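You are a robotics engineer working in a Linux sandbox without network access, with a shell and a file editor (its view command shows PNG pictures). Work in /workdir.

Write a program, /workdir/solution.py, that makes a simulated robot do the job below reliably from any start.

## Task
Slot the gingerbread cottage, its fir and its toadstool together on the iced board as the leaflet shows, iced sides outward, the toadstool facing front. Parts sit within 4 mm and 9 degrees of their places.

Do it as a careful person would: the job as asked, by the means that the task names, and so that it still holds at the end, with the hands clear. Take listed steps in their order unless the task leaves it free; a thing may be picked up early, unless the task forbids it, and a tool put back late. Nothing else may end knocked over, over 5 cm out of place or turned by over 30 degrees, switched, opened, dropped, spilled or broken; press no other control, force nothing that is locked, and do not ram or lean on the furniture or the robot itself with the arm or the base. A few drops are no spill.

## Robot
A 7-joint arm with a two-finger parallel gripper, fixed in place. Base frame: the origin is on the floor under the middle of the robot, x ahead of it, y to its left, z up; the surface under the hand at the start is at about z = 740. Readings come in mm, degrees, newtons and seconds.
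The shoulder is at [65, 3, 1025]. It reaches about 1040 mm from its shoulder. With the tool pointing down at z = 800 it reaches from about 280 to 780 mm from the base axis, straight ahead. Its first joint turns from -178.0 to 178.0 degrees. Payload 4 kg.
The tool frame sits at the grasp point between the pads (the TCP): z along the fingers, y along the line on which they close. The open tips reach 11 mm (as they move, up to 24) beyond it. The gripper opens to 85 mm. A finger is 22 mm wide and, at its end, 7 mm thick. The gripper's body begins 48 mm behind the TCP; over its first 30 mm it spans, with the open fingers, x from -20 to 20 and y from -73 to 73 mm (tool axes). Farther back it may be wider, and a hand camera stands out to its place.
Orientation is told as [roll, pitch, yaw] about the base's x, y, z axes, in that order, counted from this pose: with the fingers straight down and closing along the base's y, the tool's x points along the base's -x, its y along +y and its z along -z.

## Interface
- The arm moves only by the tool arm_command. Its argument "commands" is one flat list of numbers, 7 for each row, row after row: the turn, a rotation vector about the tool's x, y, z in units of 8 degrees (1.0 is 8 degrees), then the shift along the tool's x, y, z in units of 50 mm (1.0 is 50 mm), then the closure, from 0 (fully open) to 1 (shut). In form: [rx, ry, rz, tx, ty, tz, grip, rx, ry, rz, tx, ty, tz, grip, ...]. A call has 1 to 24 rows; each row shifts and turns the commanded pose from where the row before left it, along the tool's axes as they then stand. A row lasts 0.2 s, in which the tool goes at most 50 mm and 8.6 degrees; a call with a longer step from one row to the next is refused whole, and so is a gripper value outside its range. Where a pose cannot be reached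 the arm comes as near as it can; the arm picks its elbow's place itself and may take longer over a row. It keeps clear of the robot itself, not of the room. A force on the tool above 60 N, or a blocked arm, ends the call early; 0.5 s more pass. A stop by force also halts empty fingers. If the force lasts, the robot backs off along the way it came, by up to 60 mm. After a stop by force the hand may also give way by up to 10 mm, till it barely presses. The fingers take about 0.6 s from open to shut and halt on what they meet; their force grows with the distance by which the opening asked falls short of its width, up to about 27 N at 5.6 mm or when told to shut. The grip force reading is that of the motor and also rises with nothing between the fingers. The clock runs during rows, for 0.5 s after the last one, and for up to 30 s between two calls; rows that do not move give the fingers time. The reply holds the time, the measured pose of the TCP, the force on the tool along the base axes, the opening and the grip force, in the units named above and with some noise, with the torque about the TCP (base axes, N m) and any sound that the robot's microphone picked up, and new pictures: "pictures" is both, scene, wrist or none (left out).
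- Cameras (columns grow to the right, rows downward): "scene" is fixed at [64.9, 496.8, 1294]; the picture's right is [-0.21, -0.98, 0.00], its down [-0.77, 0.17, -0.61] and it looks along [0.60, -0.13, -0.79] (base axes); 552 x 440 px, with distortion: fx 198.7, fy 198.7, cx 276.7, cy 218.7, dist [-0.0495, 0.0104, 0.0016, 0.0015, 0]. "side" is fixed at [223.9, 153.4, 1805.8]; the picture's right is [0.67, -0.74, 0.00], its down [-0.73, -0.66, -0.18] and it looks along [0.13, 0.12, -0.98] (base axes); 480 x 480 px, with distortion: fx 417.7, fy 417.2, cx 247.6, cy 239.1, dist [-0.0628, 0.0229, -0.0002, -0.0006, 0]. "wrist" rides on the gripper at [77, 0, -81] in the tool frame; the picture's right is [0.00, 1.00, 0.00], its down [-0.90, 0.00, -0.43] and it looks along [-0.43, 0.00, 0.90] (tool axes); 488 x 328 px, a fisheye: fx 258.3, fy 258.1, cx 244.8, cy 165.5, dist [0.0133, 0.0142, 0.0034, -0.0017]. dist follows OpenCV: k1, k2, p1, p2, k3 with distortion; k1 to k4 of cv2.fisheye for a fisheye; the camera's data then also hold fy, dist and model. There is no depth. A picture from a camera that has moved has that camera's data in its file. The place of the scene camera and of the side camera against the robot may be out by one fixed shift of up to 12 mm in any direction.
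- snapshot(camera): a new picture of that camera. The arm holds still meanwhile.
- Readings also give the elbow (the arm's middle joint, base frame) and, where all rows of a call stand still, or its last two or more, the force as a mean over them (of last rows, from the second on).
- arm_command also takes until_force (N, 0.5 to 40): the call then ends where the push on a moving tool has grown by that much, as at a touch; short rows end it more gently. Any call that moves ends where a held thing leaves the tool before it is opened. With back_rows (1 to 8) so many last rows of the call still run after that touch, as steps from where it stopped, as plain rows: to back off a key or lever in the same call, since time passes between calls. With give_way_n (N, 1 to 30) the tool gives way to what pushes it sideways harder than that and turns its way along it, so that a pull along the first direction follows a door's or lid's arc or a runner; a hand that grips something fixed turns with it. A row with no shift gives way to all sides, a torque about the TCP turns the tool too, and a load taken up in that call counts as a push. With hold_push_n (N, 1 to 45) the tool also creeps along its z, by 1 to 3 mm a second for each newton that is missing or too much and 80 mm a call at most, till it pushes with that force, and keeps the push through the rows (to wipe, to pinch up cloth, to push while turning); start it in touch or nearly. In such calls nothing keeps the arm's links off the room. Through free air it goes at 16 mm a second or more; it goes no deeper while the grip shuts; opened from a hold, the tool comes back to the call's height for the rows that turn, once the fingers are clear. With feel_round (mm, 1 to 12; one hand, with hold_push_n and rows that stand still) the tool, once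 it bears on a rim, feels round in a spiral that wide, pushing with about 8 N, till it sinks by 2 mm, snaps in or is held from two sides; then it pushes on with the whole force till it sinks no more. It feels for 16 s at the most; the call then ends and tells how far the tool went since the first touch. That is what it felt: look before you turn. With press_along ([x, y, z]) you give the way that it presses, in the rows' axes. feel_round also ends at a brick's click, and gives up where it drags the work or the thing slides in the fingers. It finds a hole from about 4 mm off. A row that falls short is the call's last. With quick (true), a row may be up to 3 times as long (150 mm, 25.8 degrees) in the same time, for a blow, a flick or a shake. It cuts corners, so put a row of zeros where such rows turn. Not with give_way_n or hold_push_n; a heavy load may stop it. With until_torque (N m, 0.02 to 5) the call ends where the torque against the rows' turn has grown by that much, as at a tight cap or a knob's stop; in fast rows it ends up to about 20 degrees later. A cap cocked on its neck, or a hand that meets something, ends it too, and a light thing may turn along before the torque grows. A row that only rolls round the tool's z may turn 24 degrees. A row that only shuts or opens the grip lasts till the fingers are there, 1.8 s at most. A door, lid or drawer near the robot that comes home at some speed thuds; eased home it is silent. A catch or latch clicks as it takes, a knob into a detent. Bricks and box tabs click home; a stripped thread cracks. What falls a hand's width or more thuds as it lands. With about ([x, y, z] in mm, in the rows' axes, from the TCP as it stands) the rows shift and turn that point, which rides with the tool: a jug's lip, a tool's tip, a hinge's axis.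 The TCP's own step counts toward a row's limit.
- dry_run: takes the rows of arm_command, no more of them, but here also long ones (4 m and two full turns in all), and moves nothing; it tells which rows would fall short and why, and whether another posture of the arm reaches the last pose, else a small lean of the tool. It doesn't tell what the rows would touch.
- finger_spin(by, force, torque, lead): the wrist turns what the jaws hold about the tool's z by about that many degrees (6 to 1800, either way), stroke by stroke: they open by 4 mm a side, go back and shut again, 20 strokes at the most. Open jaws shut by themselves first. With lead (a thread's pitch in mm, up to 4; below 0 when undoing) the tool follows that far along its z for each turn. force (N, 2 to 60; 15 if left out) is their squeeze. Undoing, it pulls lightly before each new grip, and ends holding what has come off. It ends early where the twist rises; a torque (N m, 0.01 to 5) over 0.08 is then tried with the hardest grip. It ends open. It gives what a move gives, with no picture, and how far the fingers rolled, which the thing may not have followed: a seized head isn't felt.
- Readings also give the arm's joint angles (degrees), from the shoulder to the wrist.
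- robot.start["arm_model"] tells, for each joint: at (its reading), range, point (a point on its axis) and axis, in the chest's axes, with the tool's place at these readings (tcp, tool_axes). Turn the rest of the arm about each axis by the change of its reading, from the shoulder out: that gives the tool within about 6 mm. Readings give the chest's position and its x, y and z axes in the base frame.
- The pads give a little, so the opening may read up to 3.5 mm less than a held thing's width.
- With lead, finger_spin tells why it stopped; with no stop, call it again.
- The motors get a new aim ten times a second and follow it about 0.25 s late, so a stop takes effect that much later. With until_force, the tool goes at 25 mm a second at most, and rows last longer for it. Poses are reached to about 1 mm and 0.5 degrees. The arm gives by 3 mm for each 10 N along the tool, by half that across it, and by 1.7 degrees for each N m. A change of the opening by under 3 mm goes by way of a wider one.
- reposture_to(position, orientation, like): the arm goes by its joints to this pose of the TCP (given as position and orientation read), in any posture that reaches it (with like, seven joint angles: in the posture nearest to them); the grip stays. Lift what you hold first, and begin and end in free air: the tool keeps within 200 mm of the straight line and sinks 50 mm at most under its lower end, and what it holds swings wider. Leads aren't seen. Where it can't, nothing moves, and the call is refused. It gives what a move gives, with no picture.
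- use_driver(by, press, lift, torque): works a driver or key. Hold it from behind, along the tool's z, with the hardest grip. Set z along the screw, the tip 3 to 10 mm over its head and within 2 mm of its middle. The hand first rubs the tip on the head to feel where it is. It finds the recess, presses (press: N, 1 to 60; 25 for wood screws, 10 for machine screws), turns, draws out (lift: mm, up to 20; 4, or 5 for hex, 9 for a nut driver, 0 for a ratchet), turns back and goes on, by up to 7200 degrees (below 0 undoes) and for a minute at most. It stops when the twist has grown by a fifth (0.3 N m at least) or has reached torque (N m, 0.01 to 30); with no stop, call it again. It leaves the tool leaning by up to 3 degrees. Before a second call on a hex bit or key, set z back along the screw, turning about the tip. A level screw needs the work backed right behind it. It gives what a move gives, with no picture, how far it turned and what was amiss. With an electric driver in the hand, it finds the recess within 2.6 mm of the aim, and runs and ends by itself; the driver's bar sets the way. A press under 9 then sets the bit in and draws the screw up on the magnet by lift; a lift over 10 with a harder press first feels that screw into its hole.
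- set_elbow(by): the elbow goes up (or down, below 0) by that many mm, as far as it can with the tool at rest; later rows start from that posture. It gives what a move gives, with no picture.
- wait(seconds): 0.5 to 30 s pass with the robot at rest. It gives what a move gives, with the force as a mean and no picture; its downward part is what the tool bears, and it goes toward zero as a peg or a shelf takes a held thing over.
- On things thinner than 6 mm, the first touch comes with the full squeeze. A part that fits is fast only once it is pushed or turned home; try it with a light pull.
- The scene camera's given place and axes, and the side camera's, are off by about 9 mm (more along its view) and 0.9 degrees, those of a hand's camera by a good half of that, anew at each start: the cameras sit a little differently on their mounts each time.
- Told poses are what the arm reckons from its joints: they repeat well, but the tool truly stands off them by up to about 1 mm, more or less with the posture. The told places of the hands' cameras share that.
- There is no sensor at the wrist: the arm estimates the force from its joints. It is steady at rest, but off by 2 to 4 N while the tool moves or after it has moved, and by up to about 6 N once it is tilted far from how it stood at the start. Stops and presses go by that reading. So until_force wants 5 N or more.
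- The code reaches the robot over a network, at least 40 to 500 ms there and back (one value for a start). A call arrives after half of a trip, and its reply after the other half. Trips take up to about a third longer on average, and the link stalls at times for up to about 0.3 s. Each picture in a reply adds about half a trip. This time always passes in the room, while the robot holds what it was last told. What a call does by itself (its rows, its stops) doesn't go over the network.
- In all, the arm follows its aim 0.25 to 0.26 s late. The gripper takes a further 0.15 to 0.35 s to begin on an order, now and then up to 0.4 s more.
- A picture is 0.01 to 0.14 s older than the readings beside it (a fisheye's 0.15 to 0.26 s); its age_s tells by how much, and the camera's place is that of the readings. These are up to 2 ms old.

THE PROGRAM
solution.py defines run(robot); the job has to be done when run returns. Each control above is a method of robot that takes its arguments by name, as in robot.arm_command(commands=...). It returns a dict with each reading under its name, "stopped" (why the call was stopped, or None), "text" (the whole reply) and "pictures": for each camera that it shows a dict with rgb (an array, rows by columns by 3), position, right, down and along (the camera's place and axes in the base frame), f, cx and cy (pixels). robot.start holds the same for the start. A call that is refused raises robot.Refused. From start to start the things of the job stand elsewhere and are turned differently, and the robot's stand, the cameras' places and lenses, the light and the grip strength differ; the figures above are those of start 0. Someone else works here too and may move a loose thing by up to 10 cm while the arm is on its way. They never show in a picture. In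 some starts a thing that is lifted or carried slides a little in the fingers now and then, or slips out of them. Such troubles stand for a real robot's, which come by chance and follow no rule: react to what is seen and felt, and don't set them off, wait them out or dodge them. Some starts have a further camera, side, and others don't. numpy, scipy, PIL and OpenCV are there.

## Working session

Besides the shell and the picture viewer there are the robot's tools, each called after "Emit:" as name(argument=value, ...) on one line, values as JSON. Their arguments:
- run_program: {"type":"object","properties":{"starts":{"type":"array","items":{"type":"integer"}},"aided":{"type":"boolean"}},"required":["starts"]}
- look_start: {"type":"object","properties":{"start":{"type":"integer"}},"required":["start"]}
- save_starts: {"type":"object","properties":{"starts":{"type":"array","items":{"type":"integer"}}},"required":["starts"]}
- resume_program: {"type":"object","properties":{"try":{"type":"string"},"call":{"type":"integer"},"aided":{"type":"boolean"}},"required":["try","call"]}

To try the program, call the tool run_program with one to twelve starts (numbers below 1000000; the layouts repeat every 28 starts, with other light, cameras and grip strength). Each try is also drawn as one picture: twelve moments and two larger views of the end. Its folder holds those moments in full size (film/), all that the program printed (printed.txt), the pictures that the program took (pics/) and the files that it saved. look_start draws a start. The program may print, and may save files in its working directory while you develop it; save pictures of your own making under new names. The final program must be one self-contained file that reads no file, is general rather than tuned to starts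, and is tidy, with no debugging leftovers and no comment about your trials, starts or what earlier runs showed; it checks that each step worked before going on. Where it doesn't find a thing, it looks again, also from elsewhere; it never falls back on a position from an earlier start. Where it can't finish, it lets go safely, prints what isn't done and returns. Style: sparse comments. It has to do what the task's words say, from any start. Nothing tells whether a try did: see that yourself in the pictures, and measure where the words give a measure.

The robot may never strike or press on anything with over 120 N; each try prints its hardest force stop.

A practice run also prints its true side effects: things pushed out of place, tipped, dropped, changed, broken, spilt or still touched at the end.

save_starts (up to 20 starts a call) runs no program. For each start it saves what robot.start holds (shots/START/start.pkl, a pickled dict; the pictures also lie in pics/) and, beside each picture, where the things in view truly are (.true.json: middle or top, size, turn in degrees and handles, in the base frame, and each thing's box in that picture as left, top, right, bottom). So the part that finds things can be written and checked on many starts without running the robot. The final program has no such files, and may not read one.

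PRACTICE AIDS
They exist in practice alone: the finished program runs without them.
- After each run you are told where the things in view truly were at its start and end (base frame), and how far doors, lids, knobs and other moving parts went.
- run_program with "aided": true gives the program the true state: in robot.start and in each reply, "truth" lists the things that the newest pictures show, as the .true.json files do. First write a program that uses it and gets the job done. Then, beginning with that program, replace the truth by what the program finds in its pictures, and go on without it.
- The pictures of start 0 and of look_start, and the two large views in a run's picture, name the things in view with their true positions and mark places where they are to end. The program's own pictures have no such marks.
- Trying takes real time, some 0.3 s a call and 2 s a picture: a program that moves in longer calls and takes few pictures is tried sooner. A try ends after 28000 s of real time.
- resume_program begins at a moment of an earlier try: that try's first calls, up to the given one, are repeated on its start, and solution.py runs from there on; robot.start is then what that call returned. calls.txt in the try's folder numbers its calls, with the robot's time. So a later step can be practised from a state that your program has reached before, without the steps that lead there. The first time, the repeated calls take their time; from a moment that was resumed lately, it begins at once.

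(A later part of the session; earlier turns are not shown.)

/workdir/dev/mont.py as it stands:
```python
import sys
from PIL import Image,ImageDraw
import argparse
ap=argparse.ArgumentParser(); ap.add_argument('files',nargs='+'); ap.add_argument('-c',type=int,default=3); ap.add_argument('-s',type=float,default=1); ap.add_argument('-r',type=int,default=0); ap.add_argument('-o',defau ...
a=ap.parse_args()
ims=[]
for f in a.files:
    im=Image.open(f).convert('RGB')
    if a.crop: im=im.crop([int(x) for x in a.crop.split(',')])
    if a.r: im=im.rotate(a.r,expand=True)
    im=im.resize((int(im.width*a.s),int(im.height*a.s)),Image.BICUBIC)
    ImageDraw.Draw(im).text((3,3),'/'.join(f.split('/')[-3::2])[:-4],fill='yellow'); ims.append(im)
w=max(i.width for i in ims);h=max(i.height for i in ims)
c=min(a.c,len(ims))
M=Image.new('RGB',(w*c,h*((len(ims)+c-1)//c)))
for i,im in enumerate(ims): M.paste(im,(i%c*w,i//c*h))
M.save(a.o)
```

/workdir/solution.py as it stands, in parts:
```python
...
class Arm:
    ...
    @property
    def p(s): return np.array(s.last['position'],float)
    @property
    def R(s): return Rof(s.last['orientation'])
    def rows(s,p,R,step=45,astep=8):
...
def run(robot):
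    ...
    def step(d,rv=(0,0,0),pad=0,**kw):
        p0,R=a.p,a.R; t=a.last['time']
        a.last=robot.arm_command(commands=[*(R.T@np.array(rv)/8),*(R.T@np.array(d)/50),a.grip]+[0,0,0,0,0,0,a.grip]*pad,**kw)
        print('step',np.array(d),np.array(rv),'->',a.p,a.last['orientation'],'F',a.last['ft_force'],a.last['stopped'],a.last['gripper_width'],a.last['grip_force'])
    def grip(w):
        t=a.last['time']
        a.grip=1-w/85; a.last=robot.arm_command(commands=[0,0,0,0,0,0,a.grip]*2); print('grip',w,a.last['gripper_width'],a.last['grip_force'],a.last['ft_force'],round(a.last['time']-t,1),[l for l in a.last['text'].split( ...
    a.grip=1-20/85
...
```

View /workdir/runs/006_start6/film.png

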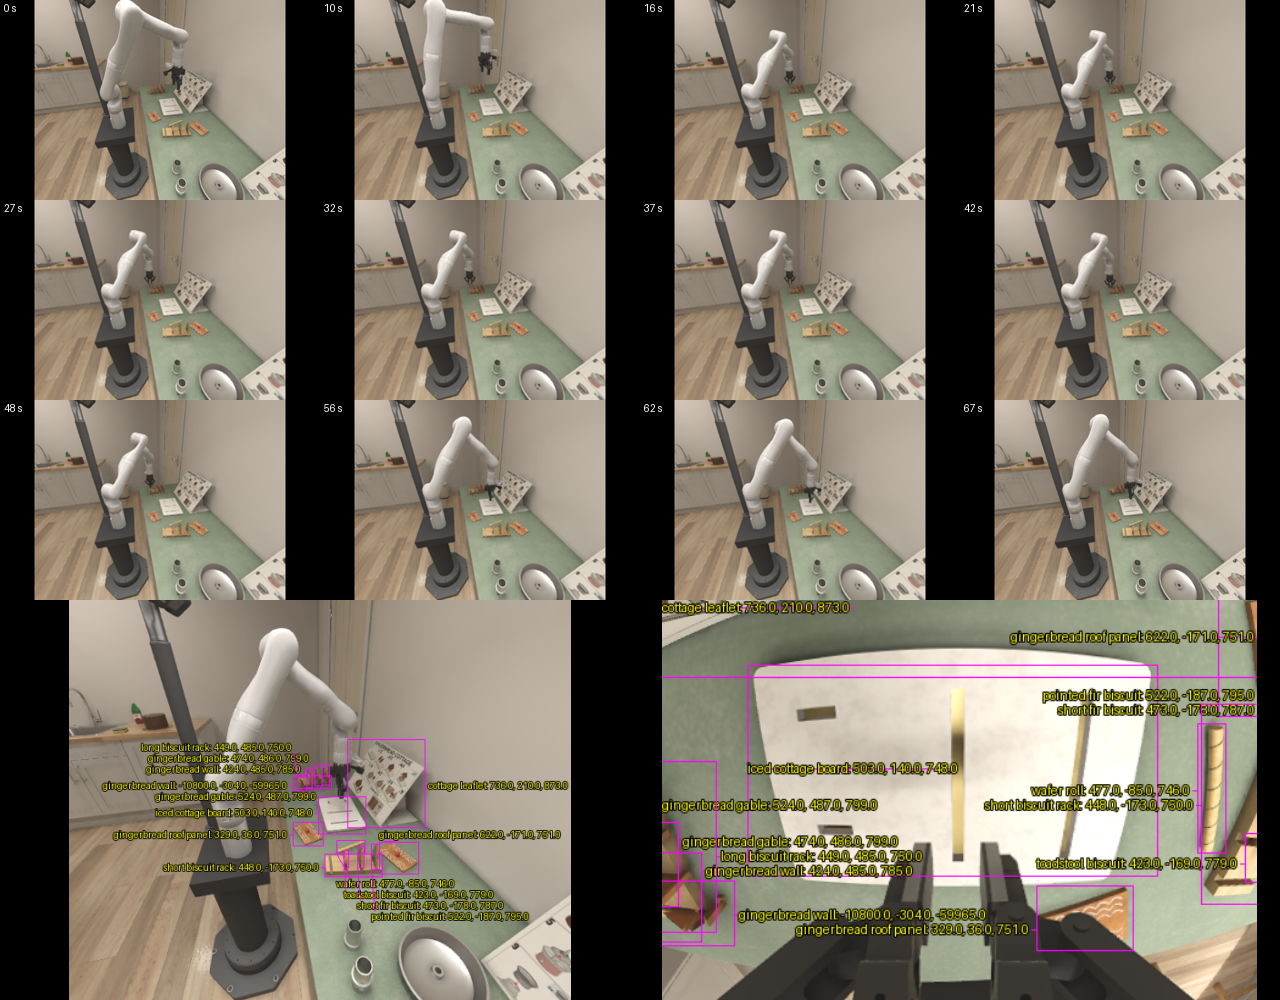

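```bash
cd /workdir; mkdir -p src; cat > src/p1_geom.py <<'E'
"""Slots the gingerbread cottage, its fir and its toadstool together on the iced board.

Lengths are in mm, angles in degrees, and poses are 4 x 4 matrices in the base frame.
"""
import itertools

import cv2
import numpy as np
from numpy.linalg import inv, norm
from scipy import ndimage
from scipy.optimize import least_squares
from scipy.spatial.transform import Rotation


class Trouble(Exception):
    """A step did not work out."""


# ---------------------------------------------------------------- poses

def frame(x=0.0, y=0.0, z=0.0, roll=0.0, pitch=0.0, yaw=0.0):
    pose = np.eye(4)
    pose[:3, :3] = Rotation.from_euler("xyz", [roll, pitch, yaw], degrees=True).as_matrix()
    pose[:3, 3] = x, y, z
    return pose


def from_twist(twist):
    pose = np.eye(4)
    pose[:3, :3] = cv2.Rodrigues(np.radians(np.asarray(twist[3:6], float)))[0]
    pose[:3, 3] = twist[:3]
    return pose


def to_twist(pose):
    return np.r_[pose[:3, 3], Rotation.from_matrix(pose[:3, :3]).as_rotvec(degrees=True)]


def apply(pose, points):
    return np.asarray(points, float) @ pose[:3, :3].T + pose[:3, 3]


def raised(pose, by):
    return frame(z=by) @ pose


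def unit(vectors):
    return vectors / (norm(vectors, axis=-1, keepdims=True) + 1e-12)


def heading(vector):
    return np.degrees(np.arctan2(vector[1], vector[0]))


def angle(a, b):
    return np.degrees(np.arctan2(norm(np.cross(a, b)), np.dot(a, b)))


def wrap(degrees):
    return (degrees + 180) % 360 - 180


UP = np.array([0.0, 0.0, 1.0])
DOWN = frame(pitch=180)
UPRIGHT = frame(roll=90)


E
cat > src/p2_arm.py <<'E'
# ---------------------------------------------------------------- arm

class Arm:
    """Moves the tool to absolute poses and keeps track of the commanded pose."""

    def __init__(self, robot):
        self.robot = robot
        self.state = robot.start
        self.aim = self.pose
        self.opening = 85.0
        self.heard = []
        model = robot.start["arm_model"]
        points = np.array(model["point"])
        self.shoulder = np.array(robot.start["chest position"]) + [*points[0, :2], points[1, 2]]
        self.upper = norm(points[3] - points[1])
        self.fore = norm(points[5] - points[3])
        self.hand = norm(model["tcp"] - points[5])
        self.reach = self.upper + self.fore - 6

    @property
    def pose(self):
        return frame(*self.state["position"], *self.state["orientation"]) @ DOWN

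    @property
    def width(self):
        return self.state["gripper_width"]

    def wrist(self, pose):
        return pose[:3, 3] - self.hand * pose[:3, 2] - self.shoulder

    def posture(self, pose):
        """Shoulder-to-wrist span, wrist bend and hand twist with the elbow up."""
        wrist = self.wrist(pose)
        span = norm(wrist)
        cosine = (self.fore ** 2 + span ** 2 - self.upper ** 2) / (2 * self.fore * span)
        rise = np.arcsin(wrist[2] / span) - np.arccos(np.clip(cosine, -1, 1))
        forearm = pose[:3, :3].T @ np.r_[np.cos(rise) * unit(wrist[:2]), np.sin(rise)]
        return span, angle(forearm, UP), heading(forearm)

    def strain(self, pose):
        """Near 0 for an easy pose, over 100 for one beyond the joints."""
        span, bend, twist = self.posture(pose)
        twist = max(abs(twist), abs(self.polar(pose)[3]))
        beyond = np.maximum([span - self.reach, 256 - span, bend - 112, twist - 165], 0)
        near = np.maximum([(span - 700) / 30, (300 - span) / 30, (20 - bend) / 8, (twist - 110) / 30], 0)
        return 100 * beyond.any() + 5 * beyond.sum() + near @ near

    def polar(self, pose):
        offset = pose[:3, 3] - self.shoulder
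        tilt = unit(np.cross(-UP, pose[:3, 2])) * angle(-UP, pose[:3, 2])
        level = from_twist(np.r_[0, 0, 0, -tilt]) @ pose
        bearing = heading(offset)
        tilt = frame(yaw=-bearing)[:3, :3] @ tilt
        return np.r_[bearing, norm(offset[:2]), pose[2, 3], wrap(heading(level[:3, 0]) - bearing), tilt[:2]]

    def from_polar(self, bearing, radius, z, twist, tilt_x=0.0, tilt_y=0.0):
        return (frame(*self.shoulder[:2], yaw=bearing) @ from_twist([radius, 0, z, tilt_x, tilt_y, 0])
                @ frame(yaw=twist + 180) @ DOWN)

    def within_reach(self, pose):
        wrist = self.wrist(pose)
        radius = norm(wrist[:2])
        least, most = np.sqrt(np.maximum(np.array([256, self.reach]) ** 2 - wrist[2] ** 2, 150 ** 2))
        return frame(*unit(wrist[:2]) * (np.clip(radius, least, most) - radius)) @ pose

    def note(self, reply):
        self.state = reply
        self.heard += [line[6:].strip() for line in reply["text"].splitlines() if line.startswith("heard:")]

    def move(self, *poses, step=45.0, turn=8.0, **options):
        """Goes through the poses in straight lines; False if the arm was stopped on the way."""
        rows, last = [], self.aim
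        for pose in poses:
            start, twist = last, to_twist(inv(last) @ pose)
            count = int(max(1, np.ceil(norm(twist[:3]) / step), np.ceil(norm(twist[3:]) / turn)))
            for i in range(1, count + 1):
                following = start @ from_twist(twist * i / count)
                change = to_twist(inv(last) @ following)
                rows.append(([*change[3:] / 8, *change[:3] / 50, 1 - self.opening / 85], following))
                last = following
        for first in range(0, len(rows), 24):
            batch = rows[first:first + 24]
            self.note(self.robot.arm_command(commands=[float(v) for row, _ in batch for v in row], **options))
            self.aim = batch[-1][1]
            miss = to_twist(inv(self.aim) @ self.pose)
            if (self.state["stopped"] or "now the measured" in self.state["text"]
                    or norm(miss[:3]) > 6 or norm(miss[3:]) > 3):
                self.aim = self.pose
                return False
        return True

    def route(self, goal, height):
        """Up to the height, round the base with the hand's twist unwound, and down."""
        def column(pose):
            rise = max(0.0, height - pose[2, 3])
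            return [self.within_reach(raised(pose, z)) for z in np.linspace(0, rise, int(np.ceil(rise / 40)) + 1)]

        up, down = column(self.aim), column(goal)[::-1]
        a, b = self.polar(up[-1]), self.polar(down[0])
        change = b - a
        length = norm([np.radians(change[0]) * max(a[1], b[1]), change[1], change[2]])
        count = int(np.ceil(max(1, length / 42, norm([change[0] + change[3], change[4], change[5]]) / 7.5)))
        across = [self.within_reach(self.from_polar(*(a + change * i / count))) for i in range(1, count)]
        return up[1:] + across + down[:-1] + [goal]

    def set_opening(self, opening):
        self.opening = float(opening)
        return self.move(self.aim, self.aim)

    def straighten(self, pose):
        """Goes to a pose in free air with the elbow straight up."""
        bearing, _, _, twist = self.polar(pose)[:4]
        orientation = Rotation.from_matrix((pose @ inv(DOWN))[:3, :3]).as_euler("xyz", degrees=True)
        self.note(self.robot.reposture_to(position=pose[:3, 3].tolist(), orientation=orientation.tolist(),
                                          like=[float(bearing), 20, 0, 90, 0, 70, float(twist)]))
        self.aim = self.pose


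E
cat > dev/wrap.py <<'E'


# ---- development wrapper
import sys as _sys, json as _json, time as _time, traceback as _tb
class _Robot:
    def __init__(s, r):
        s._r = r; s.start = r.start; s.Refused = r.Refused; s.n = 0; s.npic = 0; s.truth = {}; s.pics = []; s.last = r.start
        s.f = open('calls.log', 'w')
    def __getattr__(s, name):
        def call(**kw):
            s.n += 1
            r = getattr(s._r, name)(**kw)
            if 'position' in r: s.last = r
            extra = [l for l in r['text'].split('\n') if l.split(':')[0] not in ('time','position','orientation','ft_force','moment','gripper_width','grip_force','joint angles','elbow','chest position','chest axes','taken','mean force','every row is in reach') and 'joints allow' not in l]
            if extra or r['stopped']: print('   !! call', s.n, name, extra, r['stopped'])
            print(s.n, name, len(kw.get('commands', [])) // 7, *[r.get(k) for k in ('time','position','orientation','ft_force','gripper_width','grip_force','joint angles') if k in r], extra or '', file=s.f, flush=True)
            if 'wrist' in r.get('pictures', {}):
                s.pics.append(dict(call=s.n, width=s.last['gripper_width'], position=s.last['position'], orientation=s.last['orientation'], truth=r.get('truth')))
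            return r
        return call
_run = run
def run(robot):
    global _R
    out = _sys.stdout; _sys.stdout = open('out.txt', 'w', buffering=1)
    np.set_printoptions(suppress=True, precision=2, linewidth=200)
    _R = _Robot(robot); t = _time.process_time()
    try: _run(_R)
    except Exception: print(_tb.format_exc()); print('EXC', file=out)
    print('cpu', round(_time.process_time() - t), 'pics', len(_R.pics))
    _json.dump(_R.pics, open('pics.json', 'w')); _sys.stdout = out
E
cat > dev/collect.py <<'E'
CAMERA = frame(77,0,-81,pitch=-25.6)
def run(robot):
    a=Arm(robot); truth={}
    def snap():
        a.note(robot.wait(seconds=.5))
        r=robot.snapshot(camera='wrist')
        for t in r['truth']: truth[(t['name'],tuple(t['centre']))]=t
    def go(T,h=1000):
        if not a.move(*a.route(T,h)): print('stopped',a.strain(T),a.posture(T),a.state['joint angles'])
    a.move(raised(a.aim,max(0,1090-a.aim[2,3])))
    b=a.polar(a.aim)[0]
    a.straighten(a.from_polar(b,400,1090,90))
    for r,tw,bs in ((350,90,(-40,-5,30,65)),(560,-90,(90,60,30,0))):
        for b in bs: go(a.from_polar(b,r,1090,-tw)@frame(pitch=12)); snap()
    def eye(target,d,yaw,el):
        T=frame(*target,yaw=yaw)@DOWN@frame(pitch=-(90-el))@frame(z=-d)@inv(CAMERA)
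        return T
    B=[t for k,t in truth.items() if 'board' in k[0]][-1]; c=np.array(B['centre'])+[0,0,8]; az=heading(c-a.shoulder)
    for tw,el,d in ((100,64,270),(50,80,270),(0,50,280),(-50,80,270),(-100,64,270)):
        go(a.within_reach(eye(c,d,az+180+tw,el)),900 if tw!=100 else 1050); snap()
    for n in ('long biscuit rack','short biscuit rack'):
        L=[t for k,t in truth.items() if n in k[0]]
        if not L: continue
        c=np.array(L[-1]['centre'])+[0,0,45]; az=heading(c-a.shoulder)
        for tw,el,d in ((-125,55,250),(-60,70,230)):
            go(a.within_reach(eye(c,d,az+180+tw,el)),1040); snap()
    _json.dump(list(truth.values()),open('truth.json','w'))
E
cat src/p1_geom.py src/p2_arm.py dev/collect.py dev/wrap.py > solution.py
```

```text
(no output)
```

Emit:
run_program(starts=[29,35,36,40,43,47,49,53], aided=true)

```text
start 29: the program ran to its end; ended at 95 s after 56 calls; force stops 0; side effects: none; picture: runs/011_start29/film.png
truly, at the start (base frame, mm): iced cottage board middle [363.0, 440.0, 748.0], turned -155.0 degrees; gingerbread wall middle [74.0, 512.0, 785.0], turned -21.0 degrees; gingerbread gable middle [110.0, 605.0, 799.0], turned -21.0 degrees; gingerbread roof panel middle [466.0, 212.0, 751.0], turned -63.0 degrees; gingerbread wall middle [92.0, 559.0, 785.0], turned -21.0 degrees; gingerbread gable middle [128.0, 652.0, 799.0], turned -21.0 degrees; gingerbread roof panel middle [576.0, 331.0, 751.0], turned -66.0 degrees; wafer roll middle [423.0, 433.0, 762.0], turned -156.0 degrees; toadstool biscuit middle [688.0, 189.0, 779.0], turned -30.0 degrees; short fir biscuit middle [713.0, 233.0, 787.0], turned -30.0 degrees; pointed fir biscuit middle [738.0, 276.0, 795.0], turned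 -30.0 degrees
truly, at the end (base frame, mm): iced cottage board middle [363.0, 440.0, 748.0], turned -155.0 degrees; gingerbread wall middle [74.0, 512.0, 785.0], turned -21.0 degrees; gingerbread gable middle [110.0, 605.0, 799.0], turned -21.0 degrees; gingerbread roof panel middle [466.0, 212.0, 751.0], turned -63.0 degrees; gingerbread wall middle [92.0, 559.0, 785.0], turned -21.0 degrees; gingerbread gable middle [128.0, 652.0, 799.0], turned -21.0 degrees; gingerbread roof panel middle [576.0, 331.0, 751.0], turned -66.0 degrees; wafer roll middle [423.0, 433.0, 762.0], turned -156.0 degrees; toadstool biscuit middle [688.0, 189.0, 779.0], turned -30.0 degrees; short fir biscuit middle [713.0, 233.0, 787.0], turned -30.0 degrees; pointed fir biscuit middle [738.0, 276.0, 795.0], turned -30.0 degrees; short biscuit rack middle [700.0, 211.0, 750.0], turned -30.0 degrees; upper fountain column middle [719.0, -66.0, 779.0], turned -45.0 degrees; fountain basin middle [910.0, -30.0, 760.0], turned -45.0 degrees; lower fountain column middle [769.0, -136.0, 787.0], turned -45.0 degrees; fountain auger middle [843.0, -197.0, 827.0], turned -45.0 degrees

start 35: the program ran to its end; ended at 87 s after 56 calls; force stops 0; side effects: none; picture: runs/011_start35/film.png
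truly, at the start (base frame, mm): iced cottage board middle [592.0, 162.0, 748.0], turned 95.0 degrees; gingerbread wall middle [510.0, 428.0, 785.0], turned -74.0 degrees; gingerbread gable middle [607.0, 454.0, 799.0], turned -74.0 degrees; gingerbread roof panel middle [429.0, 142.0, 751.0], turned -4.0 degrees; gingerbread wall middle [558.0, 441.0, 785.0], turned -74.0 degrees; gingerbread gable middle [655.0, 468.0, 799.0], turned -74.0 degrees; gingerbread roof panel middle [602.0, -80.0, 751.0], turned -71.0 degrees; wafer roll middle [611.0, -221.0, 746.0], turned -81.0 degrees; toadstool biscuit middle [479.0, -212.0, 779.0], turned -78.0 degrees; short fir biscuit middle [528.0, -202.0, 787.0], turned -78.0 degrees; pointed fir biscuit middle [576.0, -191.0, 795.0], turned -78.0 degrees; long biscuit rack middle [582.0, 448.0, 750.0], turned -74.0 degrees; cottage leaflet middle [817.0, 165.0, 873.0], turned -85.0 degrees
truly, at the end (base frame, mm): iced cottage board middle [592.0, 162.0, 748.0], turned 95.0 degrees; gingerbread wall middle [510.0, 428.0, 785.0], turned -74.0 degrees; gingerbread gable middle [607.0, 454.0, 799.0], turned -74.0 degrees; gingerbread roof panel middle [429.0, 142.0, 751.0], turned -4.0 degrees; gingerbread wall middle [558.0, 441.0, 785.0], turned -74.0 degrees; gingerbread gable middle [655.0, 468.0, 799.0], turned -74.0 degrees; gingerbread roof panel middle [602.0, -80.0, 751.0], turned -71.0 degrees; wafer roll middle [611.0, -221.0, 746.0], turned -81.0 degrees; toadstool biscuit middle [479.0, -212.0, 779.0], turned -78.0 degrees; short fir biscuit middle [528.0, -202.0, 787.0], turned -78.0 degrees; pointed fir biscuit middle [576.0, -191.0, 795.0], turned -78.0 degrees; short biscuit rack middle [503.0, -207.0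, 750.0], turned -78.0 degrees; upper fountain column middle [462.0, -455.0, 779.0], turned -90.0 degrees; lower fountain column middle [447.0, -540.0, 787.0], turned -90.0 degrees; fountain basin middle [622.0, -565.0, 760.0], turned -90.0 degrees; fountain auger middle [457.0, -635.0, 827.0], turned -90.0 degrees

start 36: the program ran to its end; ended at 109 s after 56 calls; force stops 0; side effects: none; picture: runs/011_start36/film.png
truly, at the start (base frame, mm): iced cottage board middle [261.0, 377.0, 748.0], turned -44.0 degrees; gingerbread wall middle [33.0, 463.0, 785.0], turned -36.0 degrees; gingerbread gable middle [91.0, 544.0, 799.0], turned -36.0 degrees; gingerbread roof panel middle [364.0, 187.0, 751.0], turned -41.0 degrees; gingerbread wall middle [62.0, 504.0, 785.0], turned -36.0 degrees; gingerbread gable middle [120.0, 585.0, 799.0], turned -36.0 degrees; gingerbread roof panel middle [591.0, 346.0, 751.0], turned 129.0 degrees; wafer roll middle [528.0, 39.0, 746.0], turned 174.0 degrees; toadstool biscuit middle [592.0, 162.0, 779.0], turned -56.0 degrees; short fir biscuit middle [633.0, 190.0, 787.0], turned -56.0 degrees; pointed fir biscuit middle [675.0, 218.0, 795.0], turned -56.0 degrees; long biscuit rack middle [77.0, 524.0, 750.0], turned -36.0 degrees; cottage leaflet middle [444.0, 635.0, 873.0], turned -46.0 degrees
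truly, at the end (base frame, mm): iced cottage board middle [261.0, 377.0, 748.0], turned -44.0 degrees; gingerbread wall middle [33.0, 463.0, 785.0], turned -36.0 degrees; gingerbread gable middle [91.0, 544.0, 799.0], turned -36.0 degrees; gingerbread roof panel middle [364.0, 187.0, 751.0], turned -41.0 degrees; gingerbread wall middle [62.0, 504.0, 785.0], turned -36.0 degrees; gingerbread gable middle [120.0, 585.0, 799.0], turned -36.0 degrees; gingerbread roof panel middle [591.0, 346.0, 751.0], turned 129.0 degrees; wafer roll middle [528.0, 39.0, 746.0], turned 174.0 degrees; toadstool biscuit middle [592.0, 162.0, 779.0], turned -56.0 degrees; short fir biscuit middle [633.0, 190.0, 787.0], turned -56.0 degrees; pointed fir biscuit middle [675.0, 218.0, 795.0], turned -56.0 degrees; short biscuit rack middle [613.0, 176.0, 750.0], turned -56.0 degrees; upper fountain column middle [684.0, -101.0, 779.0], turned -45.0 degrees; lower fountain column middle [733.0, -172.0, 787.0], turned -45.0 degrees; fountain basin middle [875.0, -66.0, 760.0], turned -45.0 degrees

start 40: the program ran to its end; ended at 80 s after 55 calls; force stops 0; side effects: none; picture: runs/011_start40/film.png
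truly, at the start (base frame, mm): iced cottage board middle [409.0, 425.0, 748.0], turned 60.0 degrees; gingerbread wall middle [213.0, 600.0, 785.0], turned -15.0 degrees; gingerbread gable middle [239.0, 696.0, 799.0], turned -15.0 degrees; gingerbread roof panel middle [521.0, 249.0, 751.0], turned -41.0 degrees; gingerbread wall middle [226.0, 648.0, 785.0], turned -15.0 degrees; gingerbread gable middle [252.0, 745.0, 799.0], turned -15.0 degrees; gingerbread roof panel middle [609.0, 361.0, 751.0], turned -45.0 degrees; wafer roll middle [784.0, 276.0, 746.0], turned 172.0 degrees; toadstool biscuit middle [669.0, 140.0, 779.0], turned -35.0 degrees; short fir biscuit middle [698.0, 181.0, 787.0], turned -35.0 degrees; pointed fir biscuit middle [726.0, 222.0, 795.0], turned -35.0 degrees; long biscuit rack middle [232.0, 672.0, 750.0], turned -15.0 degrees
truly, at the end (base frame, mm): iced cottage board middle [409.0, 425.0, 748.0], turned 60.0 degrees; gingerbread wall middle [213.0, 600.0, 785.0], turned -15.0 degrees; gingerbread gable middle [239.0, 696.0, 799.0], turned -15.0 degrees; gingerbread roof panel middle [521.0, 249.0, 751.0], turned -41.0 degrees; gingerbread wall middle [226.0, 648.0, 785.0], turned -15.0 degrees; gingerbread gable middle [252.0, 745.0, 799.0], turned -15.0 degrees; gingerbread roof panel middle [609.0, 361.0, 751.0], turned -45.0 degrees; wafer roll middle [784.0, 276.0, 746.0], turned 172.0 degrees; toadstool biscuit middle [669.0, 140.0, 779.0], turned -35.0 degrees; short fir biscuit middle [698.0, 181.0, 787.0], turned -35.0 degrees; pointed fir biscuit middle [726.0, 222.0, 795.0], turned -35.0 degrees; short biscuit rack middle [683.0, 161.0, 750.0], turned -35.0 degrees; upper fountain column middle [790.0, -66.0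, 779.0], turned -45.0 degrees; lower fountain column middle [839.0, -136.0, 787.0], turned -45.0 degrees; fountain basin middle [981.0, -30.0, 760.0], turned -45.0 degrees; fountain auger middle [914.0, -197.0, 827.0], turned -45.0 degrees

start 43: the program ran to its end; ended at 91 s after 56 calls; force stops 0; side effects: none; picture: runs/011_start43/film.png
truly, at the start (base frame, mm): iced cottage board middle [483.0, 259.0, 748.0], turned -175.0 degrees; gingerbread wall middle [416.0, 525.0, 785.0], turned -119.0 degrees; gingerbread gable middle [503.0, 476.0, 799.0], turned -119.0 degrees; gingerbread roof panel middle [401.0, 21.0, 751.0], turned -77.0 degrees; gingerbread wall middle [460.0, 500.0, 785.0], turned -119.0 degrees; gingerbread gable middle [547.0, 451.0, 799.0], turned -119.0 degrees; gingerbread roof panel middle [560.0, 3.0, 751.0], turned -9.0 degrees; wafer roll middle [416.0, 172.0, 762.0], turned 79.0 degrees; toadstool biscuit middle [431.0, -138.0, 779.0], turned -111.0 degrees; short fir biscuit middle [477.0, -156.0, 787.0], turned -111.0 degrees; pointed fir biscuit middle [524.0, -174.0, 795.0], turned -111.0 degrees; cottage leaflet middle [742.0, 272.0, 873.0], turned -93.0 degrees; long biscuit rack middle [482.0, 488.0, 750.0], turned -119.0 degrees
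truly, at the end (base frame, mm): iced cottage board middle [483.0, 259.0, 748.0], turned -175.0 degrees; gingerbread wall middle [416.0, 525.0, 785.0], turned -119.0 degrees; gingerbread gable middle [503.0, 476.0, 799.0], turned -119.0 degrees; gingerbread roof panel middle [401.0, 21.0, 751.0], turned -77.0 degrees; gingerbread wall middle [460.0, 500.0, 785.0], turned -119.0 degrees; gingerbread gable middle [547.0, 451.0, 799.0], turned -119.0 degrees; gingerbread roof panel middle [560.0, 3.0, 751.0], turned -9.0 degrees; wafer roll middle [416.0, 172.0, 762.0], turned 79.0 degrees; toadstool biscuit middle [431.0, -138.0, 779.0], turned -111.0 degrees; short fir biscuit middle [477.0, -156.0, 787.0], turned -111.0 degrees; pointed fir biscuit middle [524.0, -174.0, 795.0], turned -111.0 degrees; short biscuit rack middle [454.0, -147.0, 750.0], turned -111.0 degrees; upper fountain column middle [412.0, -405.0, 779.0], turned -90.0 degrees; lower fountain column middle [397.0, -490.0, 787.0], turned -90.0 degrees; fountain basin middle [572.0, -515.0, 760.0], turned -90.0 degrees; fountain auger middle [407.0, -585.0, 827.0], turned -90.0 degrees

start 47: the program ran to its end; ended at 81 s after 56 calls; force stops 0; side effects: none; picture: runs/011_start47/film.png
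truly, at the start (base frame, mm): iced cottage board middle [361.0, 328.0, 748.0], turned -140.0 degrees; gingerbread wall middle [57.0, 482.0, 785.0], turned -45.0 degrees; gingerbread gable middle [127.0, 553.0, 799.0], turned -45.0 degrees; gingerbread roof panel middle [407.0, 134.0, 751.0], turned -43.0 degrees; gingerbread wall middle [92.0, 517.0, 785.0], turned -45.0 degrees; gingerbread gable middle [162.0, 589.0, 799.0], turned -45.0 degrees; gingerbread roof panel middle [545.0, 221.0, 751.0], turned 7.0 degrees; wafer roll middle [523.0, 7.0, 756.0], turned 52.0 degrees; toadstool biscuit middle [610.0, 96.0, 779.0], turned -46.0 degrees; short fir biscuit middle [646.0, 131.0, 787.0], turned -46.0 degrees; pointed fir biscuit middle [682.0, 166.0, 795.0], turned -46.0 degrees; short biscuit rack middle [628.0, 113.0, 750.0], turned -46.0 degrees; upper fountain column middle [719.0, -136.0, 779.0], turned -45.0 degrees; lower fountain column middle [769.0, -207.0, 787.0], turned -45.0 degrees
truly, at the end (base frame, mm): iced cottage board middle [361.0, 328.0, 748.0], turned -140.0 degrees; gingerbread wall middle [57.0, 482.0, 785.0], turned -45.0 degrees; gingerbread gable middle [127.0, 553.0, 799.0], turned -45.0 degrees; gingerbread roof panel middle [407.0, 134.0, 751.0], turned -43.0 degrees; gingerbread wall middle [92.0, 517.0, 785.0], turned -45.0 degrees; gingerbread gable middle [162.0, 589.0, 799.0], turned -45.0 degrees; gingerbread roof panel middle [545.0, 221.0, 751.0], turned 7.0 degrees; wafer roll middle [523.0, 7.0, 756.0], turned 52.0 degrees; toadstool biscuit middle [610.0, 96.0, 779.0], turned -46.0 degrees; short fir biscuit middle [646.0, 131.0, 787.0], turned -46.0 degrees; pointed fir biscuit middle [682.0, 166.0, 795.0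], turned -46.0 degrees; short biscuit rack middle [628.0, 113.0, 750.0], turned -46.0 degrees; upper fountain column middle [719.0, -136.0, 779.0], turned -45.0 degrees; lower fountain column middle [769.0, -207.0, 787.0], turned -45.0 degrees; fountain basin middle [910.0, -101.0, 760.0], turned -45.0 degrees; fountain auger middle [843.0, -267.0, 827.0], turned -45.0 degrees

start 49: the program ran to its end; ended at 94 s after 56 calls; force stops 0; side effects: none; picture: runs/011_start49/film.png
truly, at the start (base frame, mm): iced cottage board middle [300.0, 430.0, 748.0], turned 131.0 degrees; gingerbread wall middle [39.0, 539.0, 785.0], turned -48.0 degrees; gingerbread gable middle [113.0, 606.0, 799.0], turned -48.0 degrees; gingerbread roof panel middle [453.0, 166.0, 751.0], turned -48.0 degrees; gingerbread wall middle [76.0, 573.0, 785.0], turned -48.0 degrees; gingerbread gable middle [150.0, 640.0, 799.0], turned -48.0 degrees; gingerbread roof panel middle [714.0, 367.0, 751.0], turned -169.0 degrees; wafer roll middle [372.0, 494.0, 760.0], turned -127.0 degrees; toadstool biscuit middle [591.0, 86.0, 779.0], turned -40.0 degrees; short fir biscuit middle [622.0, 124.0, 787.0], turned -40.0 degrees; pointed fir biscuit middle [654.0, 163.0, 795.0], turned -40.0 degrees; cottage leaflet middle [513.0, 598.0, 873.0], turned -45.0 degrees
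truly, at the end (base frame, mm): iced cottage board middle [300.0, 430.0, 748.0], turned 131.0 degrees; gingerbread wall middle [39.0, 539.0, 785.0], turned -48.0 degrees; gingerbread gable middle [113.0, 606.0, 799.0], turned -48.0 degrees; gingerbread roof panel middle [453.0, 166.0, 751.0], turned -48.0 degrees; gingerbread wall middle [76.0, 573.0, 785.0], turned -48.0 degrees; gingerbread gable middle [150.0, 640.0, 799.0], turned -48.0 degrees; gingerbread roof panel middle [714.0, 367.0, 751.0], turned -169.0 degrees; wafer roll middle [372.0, 494.0, 760.0], turned -127.0 degrees; toadstool biscuit middle [591.0, 86.0, 779.0], turned -40.0 degrees; short fir biscuit middle [622.0, 124.0, 787.0], turned -40.0 degrees; pointed fir biscuit middle [654.0, 163.0, 795.0], turned -40.0 degrees; short biscuit rack middle [606.0, 105.0, 750.0], turned -40.0 degrees; upper fountain column middle [684.0, -101.0, 779.0], turned -45.0 degrees; lower fountain column middle [733.0, -172.0, 787.0], turned -45.0 degrees; fountain basin middle [875.0, -66.0, 760.0], turned -45.0 degrees; fountain auger middle [808.0, -232.0, 827.0], turned -45.0 degrees

start 53: the program ran to its end; ended at 101 s after 56 calls; force stops 0; side effects: none; picture: runs/011_start53/film.png
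truly, at the start (base frame, mm): iced cottage board middle [558.0, 122.0, 748.0], turned -143.0 degrees; gingerbread wall middle [525.0, 404.0, 785.0], turned -94.0 degrees; gingerbread gable middle [625.0, 396.0, 799.0], turned -94.0 degrees; gingerbread roof panel middle [493.0, -161.0, 751.0], turned -2.0 degrees; gingerbread wall middle [575.0, 400.0, 785.0], turned -94.0 degrees; gingerbread gable middle [675.0, 392.0, 799.0], turned -94.0 degrees; gingerbread roof panel middle [625.0, -107.0, 751.0], turned -112.0 degrees; wafer roll middle [505.0, -356.0, 746.0], turned 141.0 degrees; toadstool biscuit middle [615.0, -288.0, 779.0], turned -96.0 degrees; short fir biscuit middle [664.0, -293.0, 787.0], turned -96.0 degrees; pointed fir biscuit middle [714.0, -297.0, 795.0], turned -96.0 degrees; cottage leaflet middle [829.0, 103.0, 873.0], turned -90.0 degrees
truly, at the end (base frame, mm): iced cottage board middle [558.0, 122.0, 748.0], turned -143.0 degrees; gingerbread wall middle [525.0, 404.0, 785.0], turned -94.0 degrees; gingerbread gable middle [625.0, 396.0, 799.0], turned -94.0 degrees; gingerbread roof panel middle [493.0, -161.0, 751.0], turned -2.0 degrees; gingerbread wall middle [575.0, 400.0, 785.0], turned -94.0 degrees; gingerbread gable middle [675.0, 392.0, 799.0], turned -94.0 degrees; gingerbread roof panel middle [625.0, -107.0, 751.0], turned -112.0 degrees; wafer roll middle [505.0, -356.0, 746.0], turned 141.0 degrees; toadstool biscuit middle [615.0, -288.0, 779.0], turned -96.0 degrees; short fir biscuit middle [664.0, -293.0, 787.0], turned -96.0 degrees; pointed fir biscuit middle [714.0, -297.0, 795.0], turned -96.0 degrees; short biscuit rack middle [639.0, -290.0, 750.0], turned -96.0 degrees; upper fountain column middle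 [462.0, -505.0, 779.0], turned -90.0 degrees; fountain basin middle [622.0, -615.0, 760.0], turned -90.0 degrees; lower fountain column middle [447.0, -590.0, 787.0], turned -90.0 degrees; fountain auger middle [457.0, -685.0, 827.0], turned -90.0 degrees
```

```bash
cd /workdir; for D in $(ls -d runs/* | tail -8); do echo $D; cut -c1-300 $D/out.txt; done; python3 dev/mont.py $(ls $D/pics/*wrist.png | tail -n +2 | head -12) -c 4 -s 0.7
```

```text
runs/011_start29
cpu 0 pics 17
runs/011_start35
cpu 0 pics 17
runs/011_start36
cpu 0 pics 17
runs/011_start40
cpu 0 pics 17
runs/011_start43
cpu 0 pics 17
runs/011_start47
cpu 0 pics 17
runs/011_start49
cpu 0 pics 17
runs/011_start53
cpu 0 pics 17
```

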